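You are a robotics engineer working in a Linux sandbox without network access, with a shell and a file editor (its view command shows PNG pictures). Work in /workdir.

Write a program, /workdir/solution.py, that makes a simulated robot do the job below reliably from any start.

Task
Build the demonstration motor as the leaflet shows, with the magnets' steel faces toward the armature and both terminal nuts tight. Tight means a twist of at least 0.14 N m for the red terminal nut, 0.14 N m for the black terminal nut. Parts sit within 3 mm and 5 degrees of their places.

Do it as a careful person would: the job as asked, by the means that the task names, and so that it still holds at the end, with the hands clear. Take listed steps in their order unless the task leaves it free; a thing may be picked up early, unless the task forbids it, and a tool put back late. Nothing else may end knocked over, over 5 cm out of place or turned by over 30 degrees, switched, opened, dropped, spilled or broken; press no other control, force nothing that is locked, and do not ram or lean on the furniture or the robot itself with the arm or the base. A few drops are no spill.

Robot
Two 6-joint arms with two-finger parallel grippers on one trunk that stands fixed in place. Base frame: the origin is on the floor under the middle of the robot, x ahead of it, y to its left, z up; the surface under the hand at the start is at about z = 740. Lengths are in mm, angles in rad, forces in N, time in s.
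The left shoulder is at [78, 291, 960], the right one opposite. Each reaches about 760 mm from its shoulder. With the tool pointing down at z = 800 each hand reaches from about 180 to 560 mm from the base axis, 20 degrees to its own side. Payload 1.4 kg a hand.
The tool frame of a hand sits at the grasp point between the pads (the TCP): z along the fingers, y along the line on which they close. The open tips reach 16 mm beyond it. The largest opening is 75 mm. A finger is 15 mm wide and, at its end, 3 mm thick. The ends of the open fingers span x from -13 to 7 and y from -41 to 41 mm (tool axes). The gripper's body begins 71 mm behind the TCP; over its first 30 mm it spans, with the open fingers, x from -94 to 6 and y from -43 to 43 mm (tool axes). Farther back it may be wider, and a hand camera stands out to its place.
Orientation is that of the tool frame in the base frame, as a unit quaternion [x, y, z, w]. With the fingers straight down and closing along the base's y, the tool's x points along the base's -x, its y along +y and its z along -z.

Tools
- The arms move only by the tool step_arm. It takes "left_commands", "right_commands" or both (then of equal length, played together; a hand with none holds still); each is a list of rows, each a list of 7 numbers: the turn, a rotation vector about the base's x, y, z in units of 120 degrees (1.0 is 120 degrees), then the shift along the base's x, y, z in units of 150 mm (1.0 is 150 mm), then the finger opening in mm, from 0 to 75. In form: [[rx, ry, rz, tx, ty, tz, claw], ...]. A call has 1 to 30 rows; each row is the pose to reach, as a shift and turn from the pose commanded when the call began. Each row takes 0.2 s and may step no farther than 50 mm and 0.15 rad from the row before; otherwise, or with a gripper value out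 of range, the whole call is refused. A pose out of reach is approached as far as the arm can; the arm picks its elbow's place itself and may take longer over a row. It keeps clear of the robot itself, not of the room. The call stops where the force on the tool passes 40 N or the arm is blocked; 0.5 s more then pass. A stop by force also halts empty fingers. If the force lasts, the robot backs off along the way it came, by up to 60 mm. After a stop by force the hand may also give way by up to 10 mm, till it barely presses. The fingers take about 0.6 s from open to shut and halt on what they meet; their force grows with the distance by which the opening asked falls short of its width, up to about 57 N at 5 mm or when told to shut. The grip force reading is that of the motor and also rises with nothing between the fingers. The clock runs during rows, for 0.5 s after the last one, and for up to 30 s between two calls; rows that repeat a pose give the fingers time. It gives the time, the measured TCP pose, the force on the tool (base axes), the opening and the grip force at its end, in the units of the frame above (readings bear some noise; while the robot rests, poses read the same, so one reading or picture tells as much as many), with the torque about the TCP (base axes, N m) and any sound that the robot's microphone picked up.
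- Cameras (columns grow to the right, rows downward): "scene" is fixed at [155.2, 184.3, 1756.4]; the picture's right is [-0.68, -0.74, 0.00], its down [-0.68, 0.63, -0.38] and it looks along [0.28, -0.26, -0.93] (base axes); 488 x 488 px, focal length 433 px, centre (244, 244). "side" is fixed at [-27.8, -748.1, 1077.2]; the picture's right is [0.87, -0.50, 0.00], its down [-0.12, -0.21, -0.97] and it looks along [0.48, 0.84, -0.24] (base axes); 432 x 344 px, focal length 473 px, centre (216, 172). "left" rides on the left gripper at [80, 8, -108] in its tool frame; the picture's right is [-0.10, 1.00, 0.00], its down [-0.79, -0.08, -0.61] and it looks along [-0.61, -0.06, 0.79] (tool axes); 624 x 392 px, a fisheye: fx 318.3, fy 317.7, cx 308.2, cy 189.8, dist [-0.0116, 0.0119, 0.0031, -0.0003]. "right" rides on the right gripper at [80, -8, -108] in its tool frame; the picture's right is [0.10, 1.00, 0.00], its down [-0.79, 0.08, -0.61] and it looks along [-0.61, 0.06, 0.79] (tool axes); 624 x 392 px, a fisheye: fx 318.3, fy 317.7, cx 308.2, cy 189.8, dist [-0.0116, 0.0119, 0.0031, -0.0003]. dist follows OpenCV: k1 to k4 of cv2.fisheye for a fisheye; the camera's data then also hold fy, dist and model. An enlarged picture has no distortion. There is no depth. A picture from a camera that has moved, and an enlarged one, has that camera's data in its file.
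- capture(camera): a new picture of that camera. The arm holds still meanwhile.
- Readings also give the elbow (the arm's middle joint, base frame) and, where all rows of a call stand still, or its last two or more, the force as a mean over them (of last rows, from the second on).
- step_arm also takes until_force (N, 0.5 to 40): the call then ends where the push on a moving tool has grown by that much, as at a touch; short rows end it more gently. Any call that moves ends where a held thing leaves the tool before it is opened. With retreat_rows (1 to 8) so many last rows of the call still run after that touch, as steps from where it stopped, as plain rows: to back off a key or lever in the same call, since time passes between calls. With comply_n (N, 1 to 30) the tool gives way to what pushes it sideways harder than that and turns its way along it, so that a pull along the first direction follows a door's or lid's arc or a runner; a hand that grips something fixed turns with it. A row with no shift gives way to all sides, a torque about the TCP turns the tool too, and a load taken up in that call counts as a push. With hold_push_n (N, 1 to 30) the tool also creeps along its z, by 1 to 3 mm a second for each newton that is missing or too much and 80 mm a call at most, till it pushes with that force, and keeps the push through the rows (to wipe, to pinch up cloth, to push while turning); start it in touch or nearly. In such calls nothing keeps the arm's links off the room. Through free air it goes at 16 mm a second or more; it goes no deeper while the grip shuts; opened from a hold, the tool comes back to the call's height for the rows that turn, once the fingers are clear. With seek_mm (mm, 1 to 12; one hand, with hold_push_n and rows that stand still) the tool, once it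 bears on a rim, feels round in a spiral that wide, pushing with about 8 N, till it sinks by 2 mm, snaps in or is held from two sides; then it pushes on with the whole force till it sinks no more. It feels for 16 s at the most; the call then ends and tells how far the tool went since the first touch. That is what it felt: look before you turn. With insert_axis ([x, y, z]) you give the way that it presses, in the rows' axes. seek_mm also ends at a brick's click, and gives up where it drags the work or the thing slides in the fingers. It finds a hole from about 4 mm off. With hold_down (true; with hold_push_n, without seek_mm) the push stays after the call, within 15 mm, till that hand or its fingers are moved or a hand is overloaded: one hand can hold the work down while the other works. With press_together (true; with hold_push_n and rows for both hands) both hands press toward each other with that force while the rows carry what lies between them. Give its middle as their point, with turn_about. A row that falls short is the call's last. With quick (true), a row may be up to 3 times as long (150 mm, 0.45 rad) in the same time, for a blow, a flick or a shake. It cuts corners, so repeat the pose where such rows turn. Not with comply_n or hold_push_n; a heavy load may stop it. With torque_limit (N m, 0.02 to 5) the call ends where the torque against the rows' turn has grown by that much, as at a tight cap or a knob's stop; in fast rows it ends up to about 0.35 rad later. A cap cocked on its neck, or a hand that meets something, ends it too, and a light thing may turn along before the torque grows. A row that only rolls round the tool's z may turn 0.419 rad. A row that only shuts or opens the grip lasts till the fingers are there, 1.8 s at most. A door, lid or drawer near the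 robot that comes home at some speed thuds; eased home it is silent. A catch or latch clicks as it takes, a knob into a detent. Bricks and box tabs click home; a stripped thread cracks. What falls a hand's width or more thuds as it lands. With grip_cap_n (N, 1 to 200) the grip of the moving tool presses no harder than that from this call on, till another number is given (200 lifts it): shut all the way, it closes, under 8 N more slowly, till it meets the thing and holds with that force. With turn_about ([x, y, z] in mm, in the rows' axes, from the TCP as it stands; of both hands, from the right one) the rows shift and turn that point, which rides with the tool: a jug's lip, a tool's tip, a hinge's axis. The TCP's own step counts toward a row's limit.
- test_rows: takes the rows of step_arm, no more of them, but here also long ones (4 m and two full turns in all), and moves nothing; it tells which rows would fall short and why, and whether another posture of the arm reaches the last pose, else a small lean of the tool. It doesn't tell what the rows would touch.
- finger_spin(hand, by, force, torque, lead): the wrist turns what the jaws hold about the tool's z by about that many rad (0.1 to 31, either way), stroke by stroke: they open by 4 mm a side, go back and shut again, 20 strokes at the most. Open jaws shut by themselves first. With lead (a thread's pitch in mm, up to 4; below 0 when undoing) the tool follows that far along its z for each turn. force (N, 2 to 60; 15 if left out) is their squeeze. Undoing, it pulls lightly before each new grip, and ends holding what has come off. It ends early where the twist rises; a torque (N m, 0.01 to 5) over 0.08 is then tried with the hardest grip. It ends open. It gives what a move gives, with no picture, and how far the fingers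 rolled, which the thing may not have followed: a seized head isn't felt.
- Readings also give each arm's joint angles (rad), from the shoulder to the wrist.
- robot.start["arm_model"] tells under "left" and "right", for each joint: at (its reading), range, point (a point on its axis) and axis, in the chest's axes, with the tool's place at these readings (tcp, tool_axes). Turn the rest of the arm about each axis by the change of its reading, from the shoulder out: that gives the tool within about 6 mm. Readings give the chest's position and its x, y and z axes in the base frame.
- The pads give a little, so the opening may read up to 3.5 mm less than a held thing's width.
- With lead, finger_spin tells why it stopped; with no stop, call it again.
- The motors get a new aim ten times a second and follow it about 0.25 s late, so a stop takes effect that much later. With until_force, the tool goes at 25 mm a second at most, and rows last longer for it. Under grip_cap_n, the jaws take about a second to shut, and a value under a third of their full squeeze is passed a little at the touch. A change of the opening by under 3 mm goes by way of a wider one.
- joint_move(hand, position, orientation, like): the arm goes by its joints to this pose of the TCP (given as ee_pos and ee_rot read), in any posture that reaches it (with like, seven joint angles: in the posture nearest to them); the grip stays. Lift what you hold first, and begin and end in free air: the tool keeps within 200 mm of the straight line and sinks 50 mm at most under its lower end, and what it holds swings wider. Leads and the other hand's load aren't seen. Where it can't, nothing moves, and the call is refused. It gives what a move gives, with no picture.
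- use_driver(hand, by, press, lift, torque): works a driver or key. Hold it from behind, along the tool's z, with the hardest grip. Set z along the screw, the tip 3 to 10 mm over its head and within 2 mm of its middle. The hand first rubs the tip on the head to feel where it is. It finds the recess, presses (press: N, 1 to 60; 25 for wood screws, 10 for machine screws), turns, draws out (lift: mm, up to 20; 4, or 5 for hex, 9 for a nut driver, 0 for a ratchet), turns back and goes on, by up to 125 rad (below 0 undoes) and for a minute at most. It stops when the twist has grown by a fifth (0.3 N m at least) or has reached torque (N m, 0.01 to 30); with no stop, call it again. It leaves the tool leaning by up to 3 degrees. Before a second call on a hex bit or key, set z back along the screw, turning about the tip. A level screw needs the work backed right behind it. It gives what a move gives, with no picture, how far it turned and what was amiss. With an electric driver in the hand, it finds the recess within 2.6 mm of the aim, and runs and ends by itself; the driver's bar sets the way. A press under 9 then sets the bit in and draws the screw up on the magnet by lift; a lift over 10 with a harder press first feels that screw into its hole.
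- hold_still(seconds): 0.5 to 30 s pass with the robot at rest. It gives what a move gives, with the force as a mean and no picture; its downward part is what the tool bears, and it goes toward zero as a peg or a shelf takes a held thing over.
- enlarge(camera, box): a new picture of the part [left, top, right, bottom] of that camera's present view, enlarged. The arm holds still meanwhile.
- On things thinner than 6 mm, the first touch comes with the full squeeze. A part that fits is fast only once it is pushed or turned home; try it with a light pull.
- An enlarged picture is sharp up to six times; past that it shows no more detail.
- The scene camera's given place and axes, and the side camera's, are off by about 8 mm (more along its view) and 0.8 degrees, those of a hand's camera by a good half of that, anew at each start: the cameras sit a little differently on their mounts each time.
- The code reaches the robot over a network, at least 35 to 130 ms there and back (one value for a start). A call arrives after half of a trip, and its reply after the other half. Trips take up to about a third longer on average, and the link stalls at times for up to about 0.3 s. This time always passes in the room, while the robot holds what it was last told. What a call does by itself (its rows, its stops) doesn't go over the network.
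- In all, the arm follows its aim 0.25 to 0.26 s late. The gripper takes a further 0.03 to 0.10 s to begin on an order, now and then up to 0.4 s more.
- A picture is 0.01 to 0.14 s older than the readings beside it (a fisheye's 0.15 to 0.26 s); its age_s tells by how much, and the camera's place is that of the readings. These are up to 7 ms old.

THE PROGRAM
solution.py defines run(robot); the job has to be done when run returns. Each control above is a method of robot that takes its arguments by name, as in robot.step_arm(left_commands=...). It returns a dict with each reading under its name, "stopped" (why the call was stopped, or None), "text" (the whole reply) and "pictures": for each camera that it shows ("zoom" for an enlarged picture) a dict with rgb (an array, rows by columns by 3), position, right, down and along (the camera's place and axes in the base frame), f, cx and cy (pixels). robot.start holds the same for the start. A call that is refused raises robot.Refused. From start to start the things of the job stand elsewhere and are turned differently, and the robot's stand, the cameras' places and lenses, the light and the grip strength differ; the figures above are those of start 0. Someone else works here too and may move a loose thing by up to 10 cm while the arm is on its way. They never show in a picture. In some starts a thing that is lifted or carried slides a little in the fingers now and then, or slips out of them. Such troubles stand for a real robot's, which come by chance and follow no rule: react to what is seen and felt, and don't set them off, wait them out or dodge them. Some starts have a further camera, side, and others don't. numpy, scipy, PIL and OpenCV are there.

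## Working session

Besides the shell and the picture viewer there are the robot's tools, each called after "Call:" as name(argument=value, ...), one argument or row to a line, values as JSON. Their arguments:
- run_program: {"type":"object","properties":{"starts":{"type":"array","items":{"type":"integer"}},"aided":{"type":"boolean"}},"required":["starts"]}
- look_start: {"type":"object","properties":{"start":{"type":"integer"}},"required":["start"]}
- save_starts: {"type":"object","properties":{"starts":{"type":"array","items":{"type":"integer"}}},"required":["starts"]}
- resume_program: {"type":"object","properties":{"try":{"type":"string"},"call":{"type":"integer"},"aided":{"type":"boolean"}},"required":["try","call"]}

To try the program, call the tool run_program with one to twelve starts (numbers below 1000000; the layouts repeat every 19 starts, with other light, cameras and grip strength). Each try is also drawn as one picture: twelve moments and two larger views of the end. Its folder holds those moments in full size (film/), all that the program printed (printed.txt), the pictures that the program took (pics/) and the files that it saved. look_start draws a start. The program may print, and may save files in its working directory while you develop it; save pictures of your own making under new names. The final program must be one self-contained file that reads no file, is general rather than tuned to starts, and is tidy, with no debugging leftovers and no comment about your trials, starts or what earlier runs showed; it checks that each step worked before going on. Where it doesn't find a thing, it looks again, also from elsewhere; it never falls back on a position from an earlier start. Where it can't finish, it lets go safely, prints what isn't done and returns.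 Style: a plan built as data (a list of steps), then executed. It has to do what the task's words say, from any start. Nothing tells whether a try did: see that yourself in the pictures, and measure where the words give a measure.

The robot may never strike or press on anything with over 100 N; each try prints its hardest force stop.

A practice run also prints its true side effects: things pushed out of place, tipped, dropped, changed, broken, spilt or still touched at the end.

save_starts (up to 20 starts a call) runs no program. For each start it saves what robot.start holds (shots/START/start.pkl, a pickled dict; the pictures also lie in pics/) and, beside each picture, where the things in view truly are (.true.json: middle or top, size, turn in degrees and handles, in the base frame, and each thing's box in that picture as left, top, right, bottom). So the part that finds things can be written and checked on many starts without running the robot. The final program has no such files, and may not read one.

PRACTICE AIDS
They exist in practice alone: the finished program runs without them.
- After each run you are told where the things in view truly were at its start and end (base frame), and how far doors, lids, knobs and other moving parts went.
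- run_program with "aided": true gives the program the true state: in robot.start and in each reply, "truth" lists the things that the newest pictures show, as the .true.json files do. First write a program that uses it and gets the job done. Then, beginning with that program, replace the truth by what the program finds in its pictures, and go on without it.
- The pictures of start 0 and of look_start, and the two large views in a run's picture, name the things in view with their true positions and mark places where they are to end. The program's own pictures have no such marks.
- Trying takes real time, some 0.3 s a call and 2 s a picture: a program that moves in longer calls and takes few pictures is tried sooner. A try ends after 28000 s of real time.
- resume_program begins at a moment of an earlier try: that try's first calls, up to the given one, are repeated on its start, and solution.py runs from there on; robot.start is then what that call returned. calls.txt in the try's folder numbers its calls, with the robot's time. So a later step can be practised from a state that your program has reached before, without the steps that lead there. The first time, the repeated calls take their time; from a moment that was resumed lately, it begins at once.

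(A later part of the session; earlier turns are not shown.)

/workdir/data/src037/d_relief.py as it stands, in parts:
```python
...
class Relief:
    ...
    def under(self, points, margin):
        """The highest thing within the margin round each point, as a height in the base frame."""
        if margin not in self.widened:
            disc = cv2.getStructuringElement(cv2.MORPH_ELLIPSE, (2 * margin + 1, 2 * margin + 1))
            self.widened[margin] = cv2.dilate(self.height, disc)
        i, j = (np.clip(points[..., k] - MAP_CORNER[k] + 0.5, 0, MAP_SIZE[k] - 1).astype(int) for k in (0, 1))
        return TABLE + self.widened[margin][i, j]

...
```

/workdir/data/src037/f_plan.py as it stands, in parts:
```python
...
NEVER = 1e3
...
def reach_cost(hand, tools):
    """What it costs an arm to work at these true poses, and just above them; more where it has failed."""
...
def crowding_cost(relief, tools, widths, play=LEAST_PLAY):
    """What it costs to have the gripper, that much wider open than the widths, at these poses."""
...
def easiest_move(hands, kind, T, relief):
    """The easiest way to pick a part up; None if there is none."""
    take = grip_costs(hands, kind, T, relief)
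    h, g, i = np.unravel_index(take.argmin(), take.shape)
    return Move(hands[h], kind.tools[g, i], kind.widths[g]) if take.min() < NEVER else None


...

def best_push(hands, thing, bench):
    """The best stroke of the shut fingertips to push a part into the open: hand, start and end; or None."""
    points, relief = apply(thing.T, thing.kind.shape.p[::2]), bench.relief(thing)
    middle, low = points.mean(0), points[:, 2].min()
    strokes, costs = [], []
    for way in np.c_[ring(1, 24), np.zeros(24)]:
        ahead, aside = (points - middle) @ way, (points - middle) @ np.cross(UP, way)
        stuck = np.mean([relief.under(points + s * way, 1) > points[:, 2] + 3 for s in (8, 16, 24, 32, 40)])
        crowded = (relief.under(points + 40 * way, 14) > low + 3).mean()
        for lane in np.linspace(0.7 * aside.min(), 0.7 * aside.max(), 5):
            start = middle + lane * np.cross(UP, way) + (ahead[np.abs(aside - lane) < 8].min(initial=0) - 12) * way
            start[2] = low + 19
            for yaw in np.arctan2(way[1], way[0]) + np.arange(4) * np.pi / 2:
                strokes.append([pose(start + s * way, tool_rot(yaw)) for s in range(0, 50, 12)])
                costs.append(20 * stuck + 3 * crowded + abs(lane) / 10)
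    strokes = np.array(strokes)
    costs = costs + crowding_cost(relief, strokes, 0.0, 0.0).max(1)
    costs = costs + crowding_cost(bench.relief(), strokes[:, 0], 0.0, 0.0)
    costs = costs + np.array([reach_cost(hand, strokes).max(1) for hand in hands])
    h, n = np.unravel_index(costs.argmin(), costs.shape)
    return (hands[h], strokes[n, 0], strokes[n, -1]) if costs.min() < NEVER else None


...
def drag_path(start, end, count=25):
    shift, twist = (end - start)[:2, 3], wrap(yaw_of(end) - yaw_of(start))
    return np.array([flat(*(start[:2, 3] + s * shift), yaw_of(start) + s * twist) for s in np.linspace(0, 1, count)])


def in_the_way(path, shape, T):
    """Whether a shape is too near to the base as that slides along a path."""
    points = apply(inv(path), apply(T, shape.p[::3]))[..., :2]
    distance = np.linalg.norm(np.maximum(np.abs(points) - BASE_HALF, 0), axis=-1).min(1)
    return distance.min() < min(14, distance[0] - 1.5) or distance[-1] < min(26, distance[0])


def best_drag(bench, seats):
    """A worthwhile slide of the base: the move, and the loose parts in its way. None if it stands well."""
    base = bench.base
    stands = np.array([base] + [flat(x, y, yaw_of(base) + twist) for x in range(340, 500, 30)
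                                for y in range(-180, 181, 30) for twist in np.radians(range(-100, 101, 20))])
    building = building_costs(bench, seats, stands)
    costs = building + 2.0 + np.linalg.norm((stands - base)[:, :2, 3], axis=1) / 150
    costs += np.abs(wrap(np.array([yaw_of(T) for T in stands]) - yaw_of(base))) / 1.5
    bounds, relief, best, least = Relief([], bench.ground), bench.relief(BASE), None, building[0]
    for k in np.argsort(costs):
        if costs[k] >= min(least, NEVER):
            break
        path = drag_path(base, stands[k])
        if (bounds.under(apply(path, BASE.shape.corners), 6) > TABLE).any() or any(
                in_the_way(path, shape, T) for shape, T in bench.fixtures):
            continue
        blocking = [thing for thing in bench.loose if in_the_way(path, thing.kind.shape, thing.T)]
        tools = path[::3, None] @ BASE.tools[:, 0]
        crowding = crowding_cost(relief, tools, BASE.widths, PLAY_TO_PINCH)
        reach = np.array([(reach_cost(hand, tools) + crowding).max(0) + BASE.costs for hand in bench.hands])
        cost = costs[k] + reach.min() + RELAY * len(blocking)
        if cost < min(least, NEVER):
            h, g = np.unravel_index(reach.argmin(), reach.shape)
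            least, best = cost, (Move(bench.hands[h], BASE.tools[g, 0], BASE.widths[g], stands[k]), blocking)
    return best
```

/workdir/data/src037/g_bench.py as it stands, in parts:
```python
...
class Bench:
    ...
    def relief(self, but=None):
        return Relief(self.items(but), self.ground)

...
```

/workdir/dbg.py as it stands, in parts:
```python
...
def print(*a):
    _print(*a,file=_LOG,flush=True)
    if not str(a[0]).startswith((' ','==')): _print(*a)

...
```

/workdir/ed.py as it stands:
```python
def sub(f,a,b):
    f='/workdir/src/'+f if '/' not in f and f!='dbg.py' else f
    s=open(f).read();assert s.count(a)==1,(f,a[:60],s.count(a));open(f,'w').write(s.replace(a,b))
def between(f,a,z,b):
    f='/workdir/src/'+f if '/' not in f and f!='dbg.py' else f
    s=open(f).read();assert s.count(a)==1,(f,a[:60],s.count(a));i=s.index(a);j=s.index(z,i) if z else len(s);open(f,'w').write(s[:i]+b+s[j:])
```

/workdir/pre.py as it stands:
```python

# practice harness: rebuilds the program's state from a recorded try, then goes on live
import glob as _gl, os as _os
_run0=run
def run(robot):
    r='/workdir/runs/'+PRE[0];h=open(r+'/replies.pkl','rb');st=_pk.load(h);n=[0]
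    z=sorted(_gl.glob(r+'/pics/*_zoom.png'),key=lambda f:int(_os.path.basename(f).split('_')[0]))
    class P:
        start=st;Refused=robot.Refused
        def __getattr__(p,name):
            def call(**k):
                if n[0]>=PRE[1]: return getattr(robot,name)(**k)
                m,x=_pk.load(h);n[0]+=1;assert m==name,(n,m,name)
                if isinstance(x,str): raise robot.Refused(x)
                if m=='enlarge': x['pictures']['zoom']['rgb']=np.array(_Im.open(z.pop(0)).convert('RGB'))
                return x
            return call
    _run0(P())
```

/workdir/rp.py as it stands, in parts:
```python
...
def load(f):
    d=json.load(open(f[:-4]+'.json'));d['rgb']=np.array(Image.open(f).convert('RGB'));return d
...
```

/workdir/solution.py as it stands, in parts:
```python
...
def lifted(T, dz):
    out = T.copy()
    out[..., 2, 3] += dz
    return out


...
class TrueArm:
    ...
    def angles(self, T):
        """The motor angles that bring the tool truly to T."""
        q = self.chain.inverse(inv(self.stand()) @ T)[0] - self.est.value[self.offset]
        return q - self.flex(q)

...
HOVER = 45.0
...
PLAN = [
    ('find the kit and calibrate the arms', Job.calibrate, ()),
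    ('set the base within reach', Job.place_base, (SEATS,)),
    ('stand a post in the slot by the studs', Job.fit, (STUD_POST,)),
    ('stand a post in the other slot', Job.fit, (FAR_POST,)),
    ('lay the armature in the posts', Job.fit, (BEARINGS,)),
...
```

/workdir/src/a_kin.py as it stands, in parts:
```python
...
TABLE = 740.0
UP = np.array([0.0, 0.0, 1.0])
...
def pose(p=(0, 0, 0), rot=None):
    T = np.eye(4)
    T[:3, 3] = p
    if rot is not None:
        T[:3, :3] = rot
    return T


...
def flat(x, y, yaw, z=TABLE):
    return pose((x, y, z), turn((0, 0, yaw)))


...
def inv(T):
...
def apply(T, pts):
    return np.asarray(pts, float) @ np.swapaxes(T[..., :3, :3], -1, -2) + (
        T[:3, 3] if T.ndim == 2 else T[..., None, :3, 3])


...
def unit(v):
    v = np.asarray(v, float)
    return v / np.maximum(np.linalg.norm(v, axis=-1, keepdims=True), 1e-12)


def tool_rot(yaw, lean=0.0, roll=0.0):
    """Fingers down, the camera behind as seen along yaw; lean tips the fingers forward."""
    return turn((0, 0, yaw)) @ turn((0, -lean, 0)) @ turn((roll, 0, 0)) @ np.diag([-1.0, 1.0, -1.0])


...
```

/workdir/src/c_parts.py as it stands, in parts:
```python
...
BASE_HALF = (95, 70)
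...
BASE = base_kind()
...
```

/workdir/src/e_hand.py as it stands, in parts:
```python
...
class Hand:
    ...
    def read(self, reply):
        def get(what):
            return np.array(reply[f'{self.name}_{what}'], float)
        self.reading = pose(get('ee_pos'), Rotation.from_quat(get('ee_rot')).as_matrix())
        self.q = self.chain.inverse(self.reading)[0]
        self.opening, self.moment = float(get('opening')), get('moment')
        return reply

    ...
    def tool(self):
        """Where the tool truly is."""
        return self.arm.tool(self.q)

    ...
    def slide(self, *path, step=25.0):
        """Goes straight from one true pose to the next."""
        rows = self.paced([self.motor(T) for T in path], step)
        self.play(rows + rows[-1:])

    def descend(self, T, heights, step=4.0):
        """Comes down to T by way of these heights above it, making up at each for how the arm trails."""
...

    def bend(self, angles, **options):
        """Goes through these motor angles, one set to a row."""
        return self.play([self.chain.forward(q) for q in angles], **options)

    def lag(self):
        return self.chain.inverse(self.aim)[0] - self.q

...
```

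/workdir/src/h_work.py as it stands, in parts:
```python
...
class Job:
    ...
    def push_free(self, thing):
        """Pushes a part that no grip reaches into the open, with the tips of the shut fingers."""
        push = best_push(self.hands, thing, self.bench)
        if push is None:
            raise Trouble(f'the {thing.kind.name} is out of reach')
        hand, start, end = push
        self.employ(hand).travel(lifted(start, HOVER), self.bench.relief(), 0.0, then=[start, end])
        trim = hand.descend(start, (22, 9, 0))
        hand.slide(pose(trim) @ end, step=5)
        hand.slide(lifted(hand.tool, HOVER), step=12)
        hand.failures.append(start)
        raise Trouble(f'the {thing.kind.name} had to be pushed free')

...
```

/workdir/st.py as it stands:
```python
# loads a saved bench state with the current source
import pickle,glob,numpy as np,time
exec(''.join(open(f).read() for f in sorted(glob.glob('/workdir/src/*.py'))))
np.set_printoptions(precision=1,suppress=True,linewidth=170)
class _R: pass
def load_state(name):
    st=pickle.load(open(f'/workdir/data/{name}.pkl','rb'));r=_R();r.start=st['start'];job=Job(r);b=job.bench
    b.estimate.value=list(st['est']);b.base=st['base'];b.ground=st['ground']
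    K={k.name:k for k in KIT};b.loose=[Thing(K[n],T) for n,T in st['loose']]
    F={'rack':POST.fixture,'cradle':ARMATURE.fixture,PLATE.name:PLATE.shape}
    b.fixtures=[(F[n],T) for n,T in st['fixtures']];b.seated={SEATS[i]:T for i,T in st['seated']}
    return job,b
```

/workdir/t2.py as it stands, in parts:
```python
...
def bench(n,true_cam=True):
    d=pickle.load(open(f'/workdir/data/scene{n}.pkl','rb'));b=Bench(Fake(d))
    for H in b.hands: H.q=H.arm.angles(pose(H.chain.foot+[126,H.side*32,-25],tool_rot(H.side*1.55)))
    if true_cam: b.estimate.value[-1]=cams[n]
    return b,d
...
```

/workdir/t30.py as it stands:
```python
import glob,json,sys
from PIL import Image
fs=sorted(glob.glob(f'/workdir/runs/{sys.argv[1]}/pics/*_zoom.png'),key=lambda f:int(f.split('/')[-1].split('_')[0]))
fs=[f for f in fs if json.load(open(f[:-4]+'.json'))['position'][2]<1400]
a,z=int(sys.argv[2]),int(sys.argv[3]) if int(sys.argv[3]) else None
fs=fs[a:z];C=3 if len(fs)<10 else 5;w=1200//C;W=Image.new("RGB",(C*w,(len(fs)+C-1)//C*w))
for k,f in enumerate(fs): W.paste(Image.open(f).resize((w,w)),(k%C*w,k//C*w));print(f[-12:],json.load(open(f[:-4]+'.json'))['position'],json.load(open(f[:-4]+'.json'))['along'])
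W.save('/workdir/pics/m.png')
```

```bash
cd /workdir && cp -r src data/src040 && PYTHONPATH=. python3 - <<'E'
from ed import *
sub('f_plan.py','''def best_push(hands, thing, bench):
    """The best stroke of the shut fingertips to push a part into the open: hand, start and end; or None."""
''','''def best_stroke(hands, strokes, costs):
    """The hand, start and end of the cheapest of these strokes of the shut fingertips; None if none can be made."""
    costs = costs + np.array([reach_cost(hand, strokes).max(1) for hand in hands])
    h, n = np.unravel_index(costs.argmin(), costs.shape)
    return (hands[h], strokes[n, 0], strokes[n, -1]) if costs.min() < NEVER else None


def part_push(hands, thing, bench):
    """The best stroke to push a part into the open, or None."""
''')
sub('f_plan.py','''    costs = costs + crowding_cost(bench.relief(), strokes[:, 0], 0.0, 0.0)
    costs = costs + np.array([reach_cost(hand, strokes).max(1) for hand in hands])
    h, n = np.unravel_index(costs.argmin(), costs.shape)
    return (hands[h], strokes[n, 0], strokes[n, -1]) if costs.min() < NEVER else None
''','''    return best_stroke(hands, strokes, costs + crowding_cost(bench.relief(), strokes[:, 0], 0.0, 0.0))


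def base_push(hands, thing, bench):
    """The best stroke to push the base away from a part that lies against its side, or None."""
    points = apply(inv(bench.base) @ thing.T, thing.kind.shape.p)[:, :2]
    middle = points.mean(0)
    beyond = np.abs(middle) - BASE_HALF
    side = (np.sign(middle) * BASE_HALF) @ np.diag(beyond == beyond.max())
    out, along = unit(np.r_[side, 0]), np.cross(UP, unit(np.r_[side, 0]))
    path = drag_path(bench.base, bench.base @ pose(-40 * out))
    if beyond.max() < 0 or (np.abs(points) - BASE_HALF).max(1).min() > 18 or not can_slide(bench, path) or any(
            in_the_way(path, other.kind.shape, other.T) for other in bench.loose if other is not thing):
        return None
    strokes, costs = [], []
    for lane in range(-40, 41, 10):
        for yaw in np.arange(4) * np.pi / 2:
            strokes.append([bench.base @ pose(np.r_[side, 21] + lane * along + s * out, tool_rot(yaw))
                            for s in (18, 10, -4, -18, -32)])
            costs.append(abs(lane - 0.3 * middle @ along[:2]) / 15)
    strokes = np.array(strokes)
    costs = costs + crowding_cost(bench.relief(BASE), strokes, 0.0, 0.0).max(1)
    return best_stroke(hands, strokes, costs + crowding_cost(bench.relief(), strokes[:, :2], 0.0, 0.0).max(1))
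''')
sub('f_plan.py','''def best_drag(bench, seats):''','''def can_slide(bench, path):
    """Whether the base keeps clear of the table's bounds and of the fixtures along a path."""
    bounds = Relief([], bench.ground).under(apply(path, BASE.shape.corners), 6)
    return (bounds <= TABLE).all() and not any(in_the_way(path, shape, T) for shape, T in bench.fixtures)


def best_drag(bench, seats):''')
sub('f_plan.py','''    bounds, relief, best, least = Relief([], bench.ground), bench.relief(BASE), None, building[0]''','''    relief, best, least = bench.relief(BASE), None, building[0]''')
sub('f_plan.py','''        if (bounds.under(apply(path, BASE.shape.corners), 6) > TABLE).any() or any(
                in_the_way(path, shape, T) for shape, T in bench.fixtures):
''','''        if not can_slide(bench, path):
''')
sub('h_work.py','''        """Pushes a part that no grip reaches into the open, with the tips of the shut fingers."""
        push = best_push(self.hands, thing, self.bench)
''','''        """Frees a part that no grip reaches, by pushing it or the base with the tips of the shut fingers."""
        push = base_push(self.hands, thing, self.bench) or part_push(self.hands, thing, self.bench)
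''')
E
cat ed.py; cat > t36.py <<'E'
exec(open('/workdir/st.py').read())
job,b=load_state('st57');thing=b.loose[1];hands=b.hands
t=time.time();p=base_push(hands,thing,b);print(time.time()-t)
print(p and (p[0].name,inv(b.base)@p[1],inv(b.base)@p[2]))
t=time.time();can_slide(b,drag_path(b.base,b.base));print(time.time()-t)
# all round the base
import itertools
rest=BLACK_NUT.rests[1];n=0;ok=0;g=0;pp=0
for (x,y),yaw in itertools.product([(x,s*81) for x in(-80,-40,0,40,80) for s in(1,-1)]+[(s*106,y) for y in(-50,0,50) for s in(1,-1)],(0,.4,1.2)):
    T=b.base@flat(x,y,yaw,0)@pose(-(rest@np.r_[BLACK_NUT.shape.middle,1])[:3]*[1,1,0])@rest;thing.T=T
    m=easiest_move(hands,BLACK_NUT,T,b.relief(thing))
    if m is None: print((x,y,yaw),'base_push',base_push(hands,thing,b) is not None,'part_push',part_push(hands,thing,b) is not None)
    else: g+=1
print('grip',g)
E
python3 t36.py
```

```text
def sub(f,a,b):
    f='/workdir/src/'+f if '/' not in f and f!='dbg.py' else f
    s=open(f).read();assert s.count(a)==1,(f,a[:60],s.count(a));open(f,'w').write(s.replace(a,b))
def between(f,a,z,b):
    f='/workdir/src/'+f if '/' not in f and f!='dbg.py' else f
    s=open(f).read();assert s.count(a)==1,(f,a[:60],s.count(a));i=s.index(a);j=s.index(z,i) if z else len(s);open(f,'w').write(s[:i]+b+s[j:])
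0.051939964294433594
('left', array([[ -1.,  -0.,   0., -10.],
       [  0.,   1.,   0.,  88.],
       [  0.,   0.,  -1.,  21.],
       [  0.,   0.,   0.,   1.]]), array([[ -1.,  -0.,   0., -10.],
       [  0.,   1.,   0.,  38.],
       [  0.,   0.,  -1.,  21.],
       [  0.,   0.,   0.,   1.]]))
0.004620552062988281
(-80, 81, 0) base_push True part_push False
(-80, 81, 0.4) base_push True part_push False
(-80, 81, 1.2) base_push True part_push False
(-80, -81, 1.2) base_push True part_push True
(-40, 81, 0.4) base_push True part_push True
(-40, 81, 1.2) base_push True part_push True
(-40, -81, 1.2) base_push True part_push True
(0, 81, 0.4) base_push True part_push True
(0, 81, 1.2) base_push True part_push True
(0, -81, 1.2) base_push True part_push True
(40, 81, 0.4) base_push True part_push True
(40, 81, 1.2) base_push True part_push True
(40, -81, 1.2) base_push True part_push True
(80, 81, 0.4) base_push True part_push True
(80, 81, 1.2) base_push True part_push True
(80, -81, 1.2) base_push True part_push True
(106, -50, 0) base_push True part_push True
(106, -50, 0.4) base_push True part_push True
(106, -50, 1.2) base_push True part_push True
(-106, -50, 0) base_push True part_push True
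(-106, -50, 0.4) base_push True part_push True
(-106, -50, 1.2) base_push True part_push True
(106, 0, 0) base_push True part_push True
(106, 0, 0.4) base_push True part_push True
(106, 0, 1.2) base_push True part_push True
(-106, 0, 0) base_push True part_push True
(-106, 0, 0.4) base_push True part_push True
(-106, 0, 1.2) base_push True part_push True
(106, 50, 0) base_push True part_push True
(106, 50, 0.4) base_push True part_push True
(-106, 50, 0) base_push True part_push True
(-106, 50, 0.4) base_push True part_push True
(-106, 50, 1.2) base_push True part_push True
grip 15
```

```bash
cd /workdir && PYTHONPATH=. python3 - <<'E'
from ed import *
between('f_plan.py','''    side = (np.sign(middle)''','''    strokes, costs = [], []
    for lane in range(-40''','''    if beyond.max() < 0 or (np.abs(points) - BASE_HALF).max(1).min() > 18:
        return None
    side = np.sign(middle) * BASE_HALF * (beyond == beyond.max())
    out = unit(np.r_[side, 0])
    along, path = np.cross(UP, out), drag_path(bench.base, bench.base @ pose(-40 * out))
    if not can_slide(bench, path) or any(in_the_way(path, other.kind.shape, other.T) for other in bench.loose):
        return None
''')
E
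python3 t36.py | sed -n '2,8p;$p'; python3 t36.py | grep -c "base_push False"; grep -n -A28 "^def base_push" src/f_plan.py; ./mk.sh d; (echo; echo "PRE=('040_start57',397)"; cat pre.py) >> solution.py; sed -n 395,400p runs/040_start57/calls.txt | cut -c1-100
```

```text
('left', array([[ -1.,  -0.,   0., -10.],
       [  0.,   1.,   0.,  88.],
       [  0.,   0.,  -1.,  21.],
       [  0.,   0.,   0.,   1.]]), array([[ -1.,  -0.,   0., -10.],
       [  0.,   1.,   0.,  38.],
       [  0.,   0.,  -1.,  21.],
       [  0.,   0.,   0.,   1.]]))
grip 15
0
146:def base_push(hands, thing, bench):
147-    """The best stroke to push the base away from a part that lies against its side, or None."""
148-    points = apply(inv(bench.base) @ thing.T, thing.kind.shape.p)[:, :2]
149-    middle = points.mean(0)
150-    beyond = np.abs(middle) - BASE_HALF
151-    if beyond.max() < 0 or (np.abs(points) - BASE_HALF).max(1).min() > 18:
152-        return None
153-    side = np.sign(middle) * BASE_HALF * (beyond == beyond.max())
154-    out = unit(np.r_[side, 0])
155-    along, path = np.cross(UP, out), drag_path(bench.base, bench.base @ pose(-40 * out))
156-    if not can_slide(bench, path) or any(in_the_way(path, other.kind.shape, other.T) for other in bench.loose):
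157-        return None
158-    strokes, costs = [], []
159-    for lane in range(-40, 41, 10):
160-        for yaw in np.arange(4) * np.pi / 2:
161-            strokes.append([bench.base @ pose(np.r_[side, 21] + lane * along + s * out, tool_rot(yaw))
162-                            for s in (18, 10, -4, -18, -32)])
163-            costs.append(abs(lane - 0.3 * middle @ along[:2]) / 15)
164-    strokes = np.array(strokes)
165-    costs = costs + crowding_cost(bench.relief(BASE), strokes, 0.0, 0.0).max(1)
166-    return best_stroke(hands, strokes, costs + crowding_cost(bench.relief(), strokes[:, :2], 0.0, 0.0).max(1))
167-
168-
169-ARC_STEP = 2 * np.pi / len(RED_NUT.twins)
170-ARC_LENGTHS = (6, 5, 4, 3)
171-
172-
173-def spin_poses(seat):
174-    """Upright tool poses all round a nut, in the base's frame, with the fingertips 6 mm above the brush holder."""
395 749.6 s enlarge
396 749.7 s enlarge
397 749.7 s enlarge
398 753.9 s test_rows
399 759.1 s step_arm
400 759.1 s enlarge
```

Call:
resume_program(
  try="040_start57",
  call=397,
)

```text
start 57: the program ran to its end; ended at 1113 s after 212 calls; force stops 0; side effects: none; picture: runs/041_start57/film.png
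truly, at the start (base frame, mm): motor base middle [561.0, 96.0, 760.0], turned -69.0 degrees; armature middle [590.0, 315.0, 774.0], turned -90.0 degrees; bearing post middle [470.0, 330.0, 771.0], turned -90.0 degrees; red field magnet middle [376.0, 15.0, 770.0], turned 122.0 degrees; brush holder middle [555.0, -93.0, 762.0], turned 37.0 degrees; bearing post middle [470.0, 270.0, 771.0], turned -90.0 degrees; blue field magnet middle [311.0, -224.0, 770.0], turned 67.0 degrees; brush holder middle [436.0, -347.0, 762.0], turned 60.0 degrees; red terminal nut middle [459.0, -134.0, 747.0], turned 143.0 degrees; black terminal nut middle [601.0, -83.0, 747.0], turned -3.0 degrees
truly, at the end (base frame, mm): motor base middle [350.0, -13.0, 760.0], turned 30.0 degrees; armature middle [351.0, -13.0, 796.0], turned 30.0 degrees; bearing post middle [295.0, -45.0, 777.0], turned -150.0 degrees; red field magnet middle [347.0, -51.0, 783.0], turned 30.0 degrees; brush holder middle [396.0, -23.0, 781.0], turned 30.0 degrees; bearing post middle [405.0, 19.0, 777.0], turned -150.0 degrees; blue field magnet middle [315.0, 4.0, 783.0], turned -150.0 degrees; brush holder middle [364.0, 32.0, 781.0], turned -150.0 degrees; red terminal nut middle [459.0, -134.0, 747.0], turned 143.0 degrees; black terminal nut middle [276.0, 38.0, 750.0], turned 52.0 degrees
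screw the black nut tight on the minus stud: the black nut is not in its seat
screw the black nut tight on the minus stud: the black nut had to be pushed free
screw the black nut tight on the minus stud: the black nut had to be pushed free
screw the black nut tight on the minus stud: the black nut had to be pushed free
screw the black nut tight on the minus stud: the black nut had to be pushed free
screw the black nut tight on the minus stud: the black nut had to be pushed free
screw the black nut tight on the minus stud: the black nut had to be pushed free
screw the black nut tight on the minus stud: the black nut had to be pushed free
screw the black nut tight on the minus stud: the black nut had to be pushed free
screw the black nut tight on the minus stud: the black nut had to be pushed free
Not done: screw the black nut tight on the minus stud; screw the red nut tight on the plus stud; see that the loose-fitting parts are still home; take the hands clear
```

```bash
cd /workdir && cat > t37.py <<'E'
import pickle,sys,numpy as np
h=open(f'/workdir/runs/{sys.argv[1]}/replies.pkl','rb');pickle.load(h);n=0
while True:
    try: m,r=pickle.load(h)
    except EOFError: break
    n+=1
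    if int(sys.argv[2])<=n<=int(sys.argv[3]) and m=='step_arm':
        H=sys.argv[4];print(n,r['time'],r[H+'_ee_pos'],r[H+'_force'],r[H+'_opening'],r['stopped'])
E
python3 t37.py 041_start57 398 412 left; sed -n '/push_free/,+6p' runs/041_start57/log.txt | head -12 | cut -c1-160; python3 t30.py 041_start57 0 0 2>/dev/null | tail -1; ls runs/041_start57/film | head -20
```

```text
399 785.0 [253.8, 69.3, 847.5] [0.6, 0.3, -0.4] 74.7 None
402 789.4 [297.3, 64.9, 808.9] [0.3, 0.3, -0.7] 0.0 None
403 791.5 [298.5, 64.9, 786.5] [0.3, -0.9, 1.2] 0.0 None
404 793.3 [296.6, 66.5, 769.8] [0.3, 0.3, -0.2] 0.0 None
405 794.9 [295.8, 66.3, 761.7] [0.8, 0.1, 0.3] 0.0 None
406 798.1 [306.2, 52.8, 762.3] [-1.3, 6.8, 5.8] 0.0 None
407 800.0 [306.8, 52.7, 805.7] [0.1, 0.5, 0.7] 0.0 None
408 801.8 [306.8, 52.4, 805.6] [0.3, -0.3, 0.7] 10.1 None
409 803.8 [306.3, 53.2, 863.4] [0.1, -1.0, -1.2] 10.1 None
411 807.1 [178.5, 325.3, 935.0] [0.2, -1.3, -0.1] 10.1 None
 push_free black nut
screw the black nut tight on the minus stud: the black nut had to be pushed free
  survey v120 c420 base (array([350.2, -18.5]), 29) ['redt 457,-143', 'blat 283,28 lying'] wanted []
  part v121 w0.70 s0.70 n92 (array([282.4,  25.1, 750.4]), array([ 2.8,  0.3, -1.4, -0.1,  0.1, -0. ]))
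 push_free black nut
screw the black nut tight on the minus stud: the black nut had to be pushed free
  survey v122 c445 base (array([350.3, -18.6]), 29) ['redt 457,-144', 'blat 283,28 lying'] wanted []
 push_free black nut
screw the black nut tight on the minus stud: the black nut had to be pushed free
  survey v124 c469 base (array([350.3, -18.8]), 29) ['redt 457,-144', 'blat 283,28 lying'] wanted []
  part v125 w0.73 s0.73 n95 (array([282.2,  25.5, 750.6]), array([ 2.6,  0.2, -1. ,  0. ,  0.2, -0. ]))
 push_free black nut
652_zoom.png [198.4, 153.4, 936.9] [0.4157, -0.6307, -0.6553]
00_0s.png
01_44s.png
02_84s.png
03_127s.png
04_186s.png
05_267s.png
06_333s.png
07_468s.png
08_648s.png
09_866s.png
10_960s.png
11_1113s.png
```

```bash
cd /workdir && python3 - <<'E'
import pickle
h=open('runs/041_start57/replies.pkl','rb');pickle.load(h);n=0
while n<407:
    m,r=pickle.load(h);n+=1
    if n in(405,406): print(n,r['text'][:900],'\n')
E
grep -h "drag" runs/040*/log.txt
```

```text
405 time: 794.9
left_ee_pos: [295.8, 66.3, 761.7]
left_ee_rot: [-0.235, 0.972, 0.014, -0.02]
left_force: [0.8, 0.1, 0.3]
left_moment: [0.01, -0.02, -0.01]
left_opening: 0.0
left_grasp_force: 28.9
left_joint angles: [0.654, 0.63, 0.0, 1.936, 0.623, 1.559, 1.127]
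left_elbow: [199.3, 195.1, 1172.2]
right_ee_pos: [189.0, -324.7, 936.6]
right_ee_rot: [0.704, 0.71, 0.015, -0.006]
right_force: [0.3, 0.2, 0.1]
right_moment: [-0.02, -0.01, 0.0]
right_opening: 34.5
right_grasp_force: 0.0
right_joint angles: [-0.525, -0.49, 0.0, 2.37, 1.265, 1.538, 1.037]
right_elbow: [-31.1, -247.5, 1191.5]
left joints allow a turn about the tool's z of: [3.316, -0.873]
chest position: [-0.2, -0.3, 960.1]
chest axes: [[1.0, 0.0, 0.0], [0.0, 1.0, 0.0], [0.0, 0.0, 1.0]] 

406 time: 798.1
left_ee_pos: [306.2, 52.8, 762.3]
left_ee_rot: [-0.231, 0.969, 0.069, -0.045]
left_force: [-1.3, 6.8, 5.8]
left_moment: [-0.07, 0.05, 0.06]
left_opening: 0.0
left_grasp_force: 28.2
left_joint angles: [0.679, 0.768, 0.0, 1.695, 0.843, 1.585, 1.15]
left_elbow: [217.7, 170.5, 1154.3]
right_ee_pos: [189.0, -324.7, 936.6]
right_ee_rot: [0.704, 0.71, 0.015, -0.006]
right_force: [0.7, -0.5, -0.4]
right_moment: [0.0, -0.01, 0.0]
right_opening: 34.5
right_grasp_force: 0.0
right_joint angles: [-0.525, -0.49, 0.0, 2.37, 1.265, 1.538, 1.037]
right_elbow: [-31.1, -247.5, 1191.5]
left joints allow a turn about the tool's z of: [3.316, -0.873]
chest position: [-0.3, -0.2, 960.1]
chest axes: [[1.0, 0.0, 0.0001], [0.0, 1.0, -0.0001], [-0.0001, 0.0001, 1.0]] 

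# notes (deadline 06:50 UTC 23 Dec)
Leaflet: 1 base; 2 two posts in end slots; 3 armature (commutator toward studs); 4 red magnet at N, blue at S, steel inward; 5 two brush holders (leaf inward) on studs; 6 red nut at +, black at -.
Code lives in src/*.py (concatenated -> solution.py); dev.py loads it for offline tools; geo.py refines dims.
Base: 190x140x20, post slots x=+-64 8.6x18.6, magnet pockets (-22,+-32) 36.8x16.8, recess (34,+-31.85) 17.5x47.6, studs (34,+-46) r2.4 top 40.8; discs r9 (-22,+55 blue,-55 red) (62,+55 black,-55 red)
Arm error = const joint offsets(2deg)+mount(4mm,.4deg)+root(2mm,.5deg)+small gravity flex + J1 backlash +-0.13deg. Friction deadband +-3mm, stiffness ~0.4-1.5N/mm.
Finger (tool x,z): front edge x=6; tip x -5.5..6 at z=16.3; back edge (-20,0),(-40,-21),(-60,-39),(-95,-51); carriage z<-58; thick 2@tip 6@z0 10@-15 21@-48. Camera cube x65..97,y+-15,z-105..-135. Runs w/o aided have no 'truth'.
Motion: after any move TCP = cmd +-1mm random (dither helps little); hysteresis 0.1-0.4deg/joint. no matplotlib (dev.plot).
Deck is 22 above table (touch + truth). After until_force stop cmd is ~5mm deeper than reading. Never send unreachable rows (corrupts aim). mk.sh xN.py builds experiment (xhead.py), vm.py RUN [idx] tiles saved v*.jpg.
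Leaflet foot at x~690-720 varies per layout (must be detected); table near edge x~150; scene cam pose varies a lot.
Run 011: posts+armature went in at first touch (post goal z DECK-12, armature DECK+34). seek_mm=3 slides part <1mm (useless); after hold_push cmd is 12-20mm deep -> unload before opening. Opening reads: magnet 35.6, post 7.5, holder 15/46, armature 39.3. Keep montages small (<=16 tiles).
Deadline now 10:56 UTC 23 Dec
Run 012: magnet pocket 8 deep OK. seek_mm=9 (push 6) seated magnet 2/3 from 2-3mm off. Dead band systematic (reversal up->down: +2-3mm outward, z lag 3.5). Vertical stiffness ~0.4N/mm. Left arm would not go down at (230,0) (keeps clear of robot) -> use test_rows / model the stand. Post left the fingers during many taps/spirals (cause unknown).
 drag left 47.2 [340. -30.] 30
 drag left 47.2 [340. -30.] 48
 drag left 47.2 [340. -30.] 30
 drag right 47.2 [370. -60.] 50
```

```bash
cd /workdir && PYTHONPATH=. python3 - <<'E'
from ed import *
sub('e_hand.py','''    def bend(self, angles, **options):''','''    def push(self, start, end):
        """Pushes from start to end in short steps, making up at each for how the soft arm gives way."""
        way, length = unit((end - start)[:3, 3]), np.linalg.norm((end - start)[:3, 3])
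        for _ in range(12):
            done = (self.tool - start)[:3, 3] @ way
            if done < length - 5:
                q = self.arm.angles(pose(min(length, done + 12) * way) @ start)
                self.slide(self.arm.tool(q + self.lag()), step=5)

    def bend(self, angles, **options):''')
sub('h_work.py','''        trim = hand.descend(start, (22, 9, 0))
        hand.slide(pose(trim) @ end, step=5)
        hand.slide(lifted(hand.tool, HOVER), step=12)
''','''        hand.descend(start, (22, 9, 0))
        hand.push(start, end)
        hand.slide(hand.tool, lifted(hand.tool, HOVER), step=12)
''')
E
./mk.sh d; (echo; echo "PRE=('040_start57',397)"; cat pre.py) >> solution.py; cat >> solution.py <<'E'
ATTEMPTS=4
PLAN[:]=PLAN[:10]
E
```

```text
(no output)
```

Call:
resume_program(
  try="040_start57",
  call=397,
)

```text
start 57: the program ran to its end; ended at 1290 s after 237 calls; force stops 0; side effects: none; picture: runs/042_start57/film.png
truly, at the start (base frame, mm): motor base middle [561.0, 96.0, 760.0], turned -69.0 degrees; armature middle [590.0, 315.0, 774.0], turned -90.0 degrees; bearing post middle [470.0, 330.0, 771.0], turned -90.0 degrees; red field magnet middle [376.0, 15.0, 770.0], turned 122.0 degrees; brush holder middle [555.0, -93.0, 762.0], turned 37.0 degrees; bearing post middle [470.0, 270.0, 771.0], turned -90.0 degrees; blue field magnet middle [311.0, -224.0, 770.0], turned 67.0 degrees; brush holder middle [436.0, -347.0, 762.0], turned 60.0 degrees; red terminal nut middle [459.0, -134.0, 747.0], turned 143.0 degrees; black terminal nut middle [601.0, -83.0, 747.0], turned -3.0 degrees
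truly, at the end (base frame, mm): motor base middle [364.0, -32.0, 760.0], turned 29.0 degrees; armature middle [365.0, -32.0, 796.0], turned 29.0 degrees; bearing post middle [308.0, -63.0, 777.0], turned -151.0 degrees; red field magnet middle [361.0, -71.0, 783.0], turned 29.0 degrees; brush holder middle [409.0, -44.0, 781.0], turned 29.0 degrees; bearing post middle [420.0, -1.0, 777.0], turned -151.0 degrees; blue field magnet middle [330.0, -15.0, 783.0], turned -151.0 degrees; brush holder middle [378.0, 12.0, 781.0], turned -151.0 degrees; red terminal nut middle [459.0, -134.0, 747.0], turned 143.0 degrees; black terminal nut middle [372.0, 24.0, 779.0], turned -177.0 degrees; leaflet middle [800.0, 14.0, 873.0], turned -93.0 degrees
screw the black nut tight on the minus stud: the black nut is not in its seat
screw the black nut tight on the minus stud: the black nut had to be pushed free
screw the black nut tight on the minus stud: the black nut had to be pushed free
The motor is built and both nuts are tight.
```

```bash
cd /workdir && python3 t37.py 042_start57 404 475 left | cut -c1-110; sed -n '/push_free/,$p' runs/042_start57/log.txt | grep -v "^   tw\|^  base\|^  held\|^   st" | head -40 | cut -c1-150
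```

```text
404 793.2 [296.4, 66.3, 770.2] [0.1, 0.4, -0.1] 0.0 None
405 794.7 [296.5, 66.3, 761.3] [-0.3, -0.4, 0.3] 0.0 None
406 796.3 [303.9, 58.2, 760.9] [-0.7, 1.1, 0.4] 0.0 None
407 797.9 [304.7, 52.9, 761.6] [-0.4, 2.2, 1.9] 0.0 None
408 799.5 [304.7, 52.2, 761.9] [-0.6, 3.2, 0.7] 0.0 None
409 801.0 [304.9, 51.9, 762.0] [-0.9, 6.6, 2.7] 0.0 None
410 802.6 [305.1, 51.4, 762.0] [-2.0, 7.2, 3.8] 0.0 None
411 804.2 [305.1, 50.5, 761.8] [-2.2, 9.0, 6.2] 0.0 None
412 805.8 [305.3, 50.1, 761.9] [-2.6, 9.9, 6.0] 0.0 None
413 807.4 [305.5, 49.6, 761.9] [-4.1, 12.1, 5.9] 0.0 None
414 809.0 [305.7, 49.1, 762.0] [-4.6, 12.8, 6.4] 0.0 None
415 810.5 [306.0, 48.6, 762.1] [-4.9, 14.5, 8.1] 0.0 None
416 812.1 [306.2, 48.0, 762.1] [-5.8, 15.6, 10.7] 0.0 None
417 813.7 [306.4, 47.6, 761.9] [-5.9, 18.4, 10.2] 0.0 None
418 817.5 [306.6, 50.2, 803.6] [0.1, -0.1, -1.2] 0.0 None
419 819.4 [306.6, 50.4, 803.7] [0.6, 1.2, -0.1] 10.0 None
420 821.4 [305.7, 51.2, 862.4] [0.2, -0.2, -0.1] 10.0 None
422 824.7 [178.2, 325.6, 936.0] [2.4, 0.3, 0.3] 10.0 None
433 833.6 [252.5, 69.3, 845.4] [0.3, 0.2, 0.2] 74.6 None
436 839.2 [178.0, 325.8, 935.9] [0.6, -1.0, 1.2] 74.6 None
438 844.1 [177.9, 325.8, 935.8] [0.4, 0.5, -0.2] 74.6 None
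439 846.3 [177.8, 325.8, 935.8] [-0.4, -0.1, -0.1] 74.6 None
440 848.3 [177.8, 325.8, 935.7] [0.9, 0.3, 0.3] 74.6 None
441 849.7 [177.8, 325.8, 935.7] [0.8, -0.3, 0.4] 74.6 None
442 851.2 [177.8, 325.7, 935.7] [0.4, -0.6, 0.3] 74.6 None
443 852.8 [177.7, 325.7, 935.7] [0.1, -1.6, -0.4] 74.6 None
444 854.4 [177.7, 325.7, 935.7] [-0.3, -0.5, 0.1] 74.6 None
445 856.0 [177.7, 325.8, 935.7] [-0.7, -0.1, -0.8] 74.6 None
446 857.5 [177.7, 325.8, 935.7] [0.1, -1.3, -0.9] 74.6 None
447 859.1 [177.6, 325.8, 935.7] [-0.1, -0.7, -0.2] 74.6 None
448 860.7 [177.6, 325.8, 935.7] [-0.4, 0.0, -0.1] 74.6 None
449 862.3 [177.6, 325.8, 935.7] [0.4, -0.1, 0.4] 74.6 None
450 863.6 [177.6, 325.8, 935.7] [-0.3, 0.4, 0.6] 74.6 None
451 866.4 [177.6, 325.8, 935.6] [-0.2, -1.2, -0.3] 74.6 None
452 868.4 [177.6, 325.8, 935.6] [-0.7, 0.2, 0.1] 74.6 None
453 870.4 [177.6, 325.8, 935.6] [0.2, 0.0, -0.8] 74.6 None
455 875.1 [177.5, 325.8, 935.6] [0.4, 0.0, -0.3] 74.6 None
467 887.3 [177.3, 325.7, 935.5] [0.1, 0.2, -0.2] 74.6 None
468 888.9 [177.3, 325.7, 935.5] [0.7, -1.4, -0.1] 74.6 None
470 891.5 [177.3, 325.7, 935.5] [0.0, -0.9, -0.9] 74.6 None
471 893.3 [177.3, 325.7, 935.5] [0.1, 0.6, 0.0] 74.6 None
472 894.9 [177.3, 325.7, 935.5] [0.5, -0.1, 0.2] 74.6 None
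473 896.5 [177.2, 325.7, 935.5] [-0.3, 0.5, 0.1] 74.6 None
474 898.3 [177.2, 325.7, 935.5] [1.3, -0.2, -0.8] 74.6 None
 push_free black nut
screw the black nut tight on the minus stud: the black nut had to be pushed free
  survey v120 c431 base (array([350.1, -18.8]), 29) ['redt 457,-143', 'blat 283,28 lying'] wanted []
  part v121 w0.75 s0.76 n92 (array([282.4,  25.3, 750.6]), array([ 2.5,  0.3, -1.3, -0.1,  0.6, -0. ]))
 push_free black nut
screw the black nut tight on the minus stud: the black nut had to be pushed free
  survey v122 c464 base (array([365.3, -40.7]), 27) ['redt 457,-143', 'blat 283,28 lying'] wanted []
  part v123 w0.70 s0.77 n128 (array([282.3,  22.8, 749.7]), array([ 4.6, -0.9, -2.9, -0.1, -0.4, -0. ]))
 took black nut right z[-0.1  0.1 -1. ] w19.6 op18.4 cost7.1 final False slack[-1.6  0.1 -0.3  0.   0.3  0. ] t898
 put_down
  down err [ 0.5 -0.1  4.1]
  part v126 w0.73 s0.76 n57 (array([ 280.6, -301.2,  750.4]), array([ 0.6,  0.6,  1.2, -0. ,  0.3, -0. ]))
 took black nut right z[-0.   0.6 -0.8] w19.6 op18.7 cost2.4 final True slack[-0.3 -0.1 -0.6  0.   0.1 -0. ] t927
  check room [0.34] [0.34] clear [8.5] leans 6 True
   ins lean[12.  0.] at[ 0.5 -2.2] rot[-0.9 -0.6 -0.2] sunk4.8
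   ins lean[12.  0.] at[ 0.8 -1.8] rot[-0.8 -0.7 -0.2] sunk4.8
  OFFER black nut [12.  0.] True
  seat v133 w0.84 s0.90 n96 ('black', array([ 0.2, -0.6, -0.7, -0. , -0.4, -0. ]), True, [np.float64(0.82), np.float64(0.84), np.float64(0.83), np.flo
  nut v136 w0.75 s0.83 n82 [374.6  12.3 791.7] tool [370.   14.7 839.9] z0.0
  nut v138 w0.65 s0.77 n82 [373.2  12.3 792. ] tool [373.9  12.2 790.6] z0.0
  nut v140 w0.66 s0.77 n82 [373.6  12.3 792.6] tool [372.8  11.2 791.1] z0.0
  nut v142 w0.69 s0.80 n82 [372.9  12.8 792.2] tool [373.4  11.5 791.8] z-0.6
  nut v144 w0.65 s0.77 n82 [373.   12.6 792.4] tool [372.7  13.  792. ] z-0.9
  nut v146 w0.65 s0.76 n82 [373.2  12.7 792.5] tool [372.7  12.  793.2] z-1.3
  nut v148 w0.68 s0.79 n82 [372.3  13.2 792.5] tool [373.2  12.4 791.5] z-2.3
  nut v150 w0.71 s0.85 n82 [372.6  12.8 792.5] tool [372.2  13.7 792.4] z-2.6
  nut v152 w0.67 s0.79 n82 [372.5  12.7 792.7] tool [372.7  12.9 792.1] z-2.9
  nut v154 w0.72 s0.83 n82 [373.1  13.1 792.9] tool [373.1  12.9 792.5] z-3.8
  nut v156 w0.67 s0.77 n82 [372.7  13.  792.4] tool [372.7  12.8 792.7] z-3.8
  STOP stopped in row 7 (right hand): the torque grew by the amount asked; the commanded pose is now the measured one
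  nut v158 w0.65 s0.78 n82 [373.4  13.2 792.6] tool [373.5  12.  792. ] z-4.3
  nut v161 w0.66 s0.80 n83 [374.2  12.6 791.7] tool [372.7  10.7 830.3] z-3.6
The motor is built and both nuts are tight.
```

```bash
cd /workdir && python3 t37.py 042_start57 436 453 right | cut -c1-110
```

```text
436 839.2 [188.9, -324.7, 936.5] [0.3, 1.0, -0.5] 34.5 None
438 844.1 [294.2, 67.1, 815.0] [0.4, -0.3, 0.1] 0.0 None
439 846.3 [294.0, 67.9, 793.1] [-0.1, -0.6, 0.0] 0.0 None
440 848.3 [293.4, 67.3, 775.1] [-1.0, -1.2, 0.7] 0.0 None
441 849.7 [294.0, 68.1, 768.5] [0.6, -0.7, -0.8] 0.0 None
442 851.2 [296.4, 55.4, 760.7] [0.7, 1.2, -0.2] 0.0 None
443 852.8 [301.8, 51.0, 764.5] [-0.3, 1.2, -1.8] 0.0 None
444 854.4 [302.5, 50.1, 765.2] [-1.3, 4.5, -2.4] 0.0 None
445 856.0 [303.5, 49.0, 765.9] [-3.5, 5.1, -4.5] 0.0 None
446 857.5 [306.2, 47.5, 766.9] [-5.7, 6.5, -3.1] 0.0 None
447 859.1 [310.3, 43.2, 768.0] [-4.5, 8.0, -3.0] 0.0 None
448 860.7 [314.3, 38.4, 768.5] [-4.7, 8.4, -1.6] 0.0 None
449 862.3 [319.3, 30.5, 768.6] [-4.3, 9.7, -2.0] 0.0 None
450 863.6 [321.0, 27.0, 768.5] [-5.3, 7.0, -0.8] 0.0 None
451 866.4 [318.1, 27.2, 809.1] [2.6, 2.8, -0.4] 0.0 None
452 868.4 [316.8, 27.7, 809.5] [-0.5, -0.7, -0.1] 10.1 None
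453 870.4 [318.0, 27.2, 865.2] [2.3, 2.2, -0.9] 10.1 None
```

```bash
cd /workdir && PYTHONPATH=. python3 - <<'E'
from ed import *
between('e_hand.py','''    def push(self, start, end):''','''    def bend(self, angles''','''    def push(self, start, end):
        """Pushes from start to end in short steps, making up at each for how the soft arm gives way.

        Under strain it aims a little higher, so as not to press the thing onto the table."""
        way, length = unit((end - start)[:3, 3]), np.linalg.norm((end - start)[:3, 3])
        for _ in range(12):
            done, strain = (self.tool - start)[:3, 3] @ way, np.linalg.norm((self.aim - self.reading)[:3, 3])
            if done < length - 5:
                q = self.arm.angles(pose(min(length, done + 12) * way + 0.1 * strain * UP) @ start)
                self.slide(self.arm.tool(q + self.lag()), step=5)

''')
E
./mk.sh d; (echo; echo "PRE=('040_start57',397)"; cat pre.py) >> solution.py; cat >> solution.py <<'E'
ATTEMPTS=2
E
```

```text
(no output)
```

Call:
resume_program(
  try="040_start57",
  call=397,
)

```text
start 57: the program ran to its end; ended at 821 s after 23 calls; force stops 0; side effects: none; picture: runs/043_start57/film.png
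truly, at the start (base frame, mm): motor base middle [561.0, 96.0, 760.0], turned -69.0 degrees; armature middle [590.0, 315.0, 774.0], turned -90.0 degrees; bearing post middle [470.0, 330.0, 771.0], turned -90.0 degrees; red field magnet middle [376.0, 15.0, 770.0], turned 122.0 degrees; brush holder middle [555.0, -93.0, 762.0], turned 37.0 degrees; bearing post middle [470.0, 270.0, 771.0], turned -90.0 degrees; blue field magnet middle [311.0, -224.0, 770.0], turned 67.0 degrees; brush holder middle [436.0, -347.0, 762.0], turned 60.0 degrees; red terminal nut middle [459.0, -134.0, 747.0], turned 143.0 degrees; black terminal nut middle [601.0, -83.0, 747.0], turned -3.0 degrees
truly, at the end (base frame, mm): motor base middle [362.0, -35.0, 760.0], turned 30.0 degrees; armature middle [363.0, -34.0, 796.0], turned 30.0 degrees; bearing post middle [307.0, -67.0, 777.0], turned -150.0 degrees; red field magnet middle [360.0, -73.0, 783.0], turned 30.0 degrees; brush holder middle [408.0, -45.0, 781.0], turned 30.0 degrees; bearing post middle [418.0, -3.0, 777.0], turned -150.0 degrees; blue field magnet middle [328.0, -18.0, 783.0], turned -150.0 degrees; brush holder middle [375.0, 9.0, 781.0], turned -150.0 degrees; red terminal nut middle [459.0, -134.0, 747.0], turned 143.0 degrees; black terminal nut middle [276.0, 38.0, 750.0], turned 52.0 degrees
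screw the black nut tight on the minus stud: the black nut is not in its seat
screw the black nut tight on the minus stud: the black nut had to be pushed free
Not done: screw the black nut tight on the minus stud; screw the red nut tight on the plus stud; see that the loose-fitting parts are still home; take the hands clear
```

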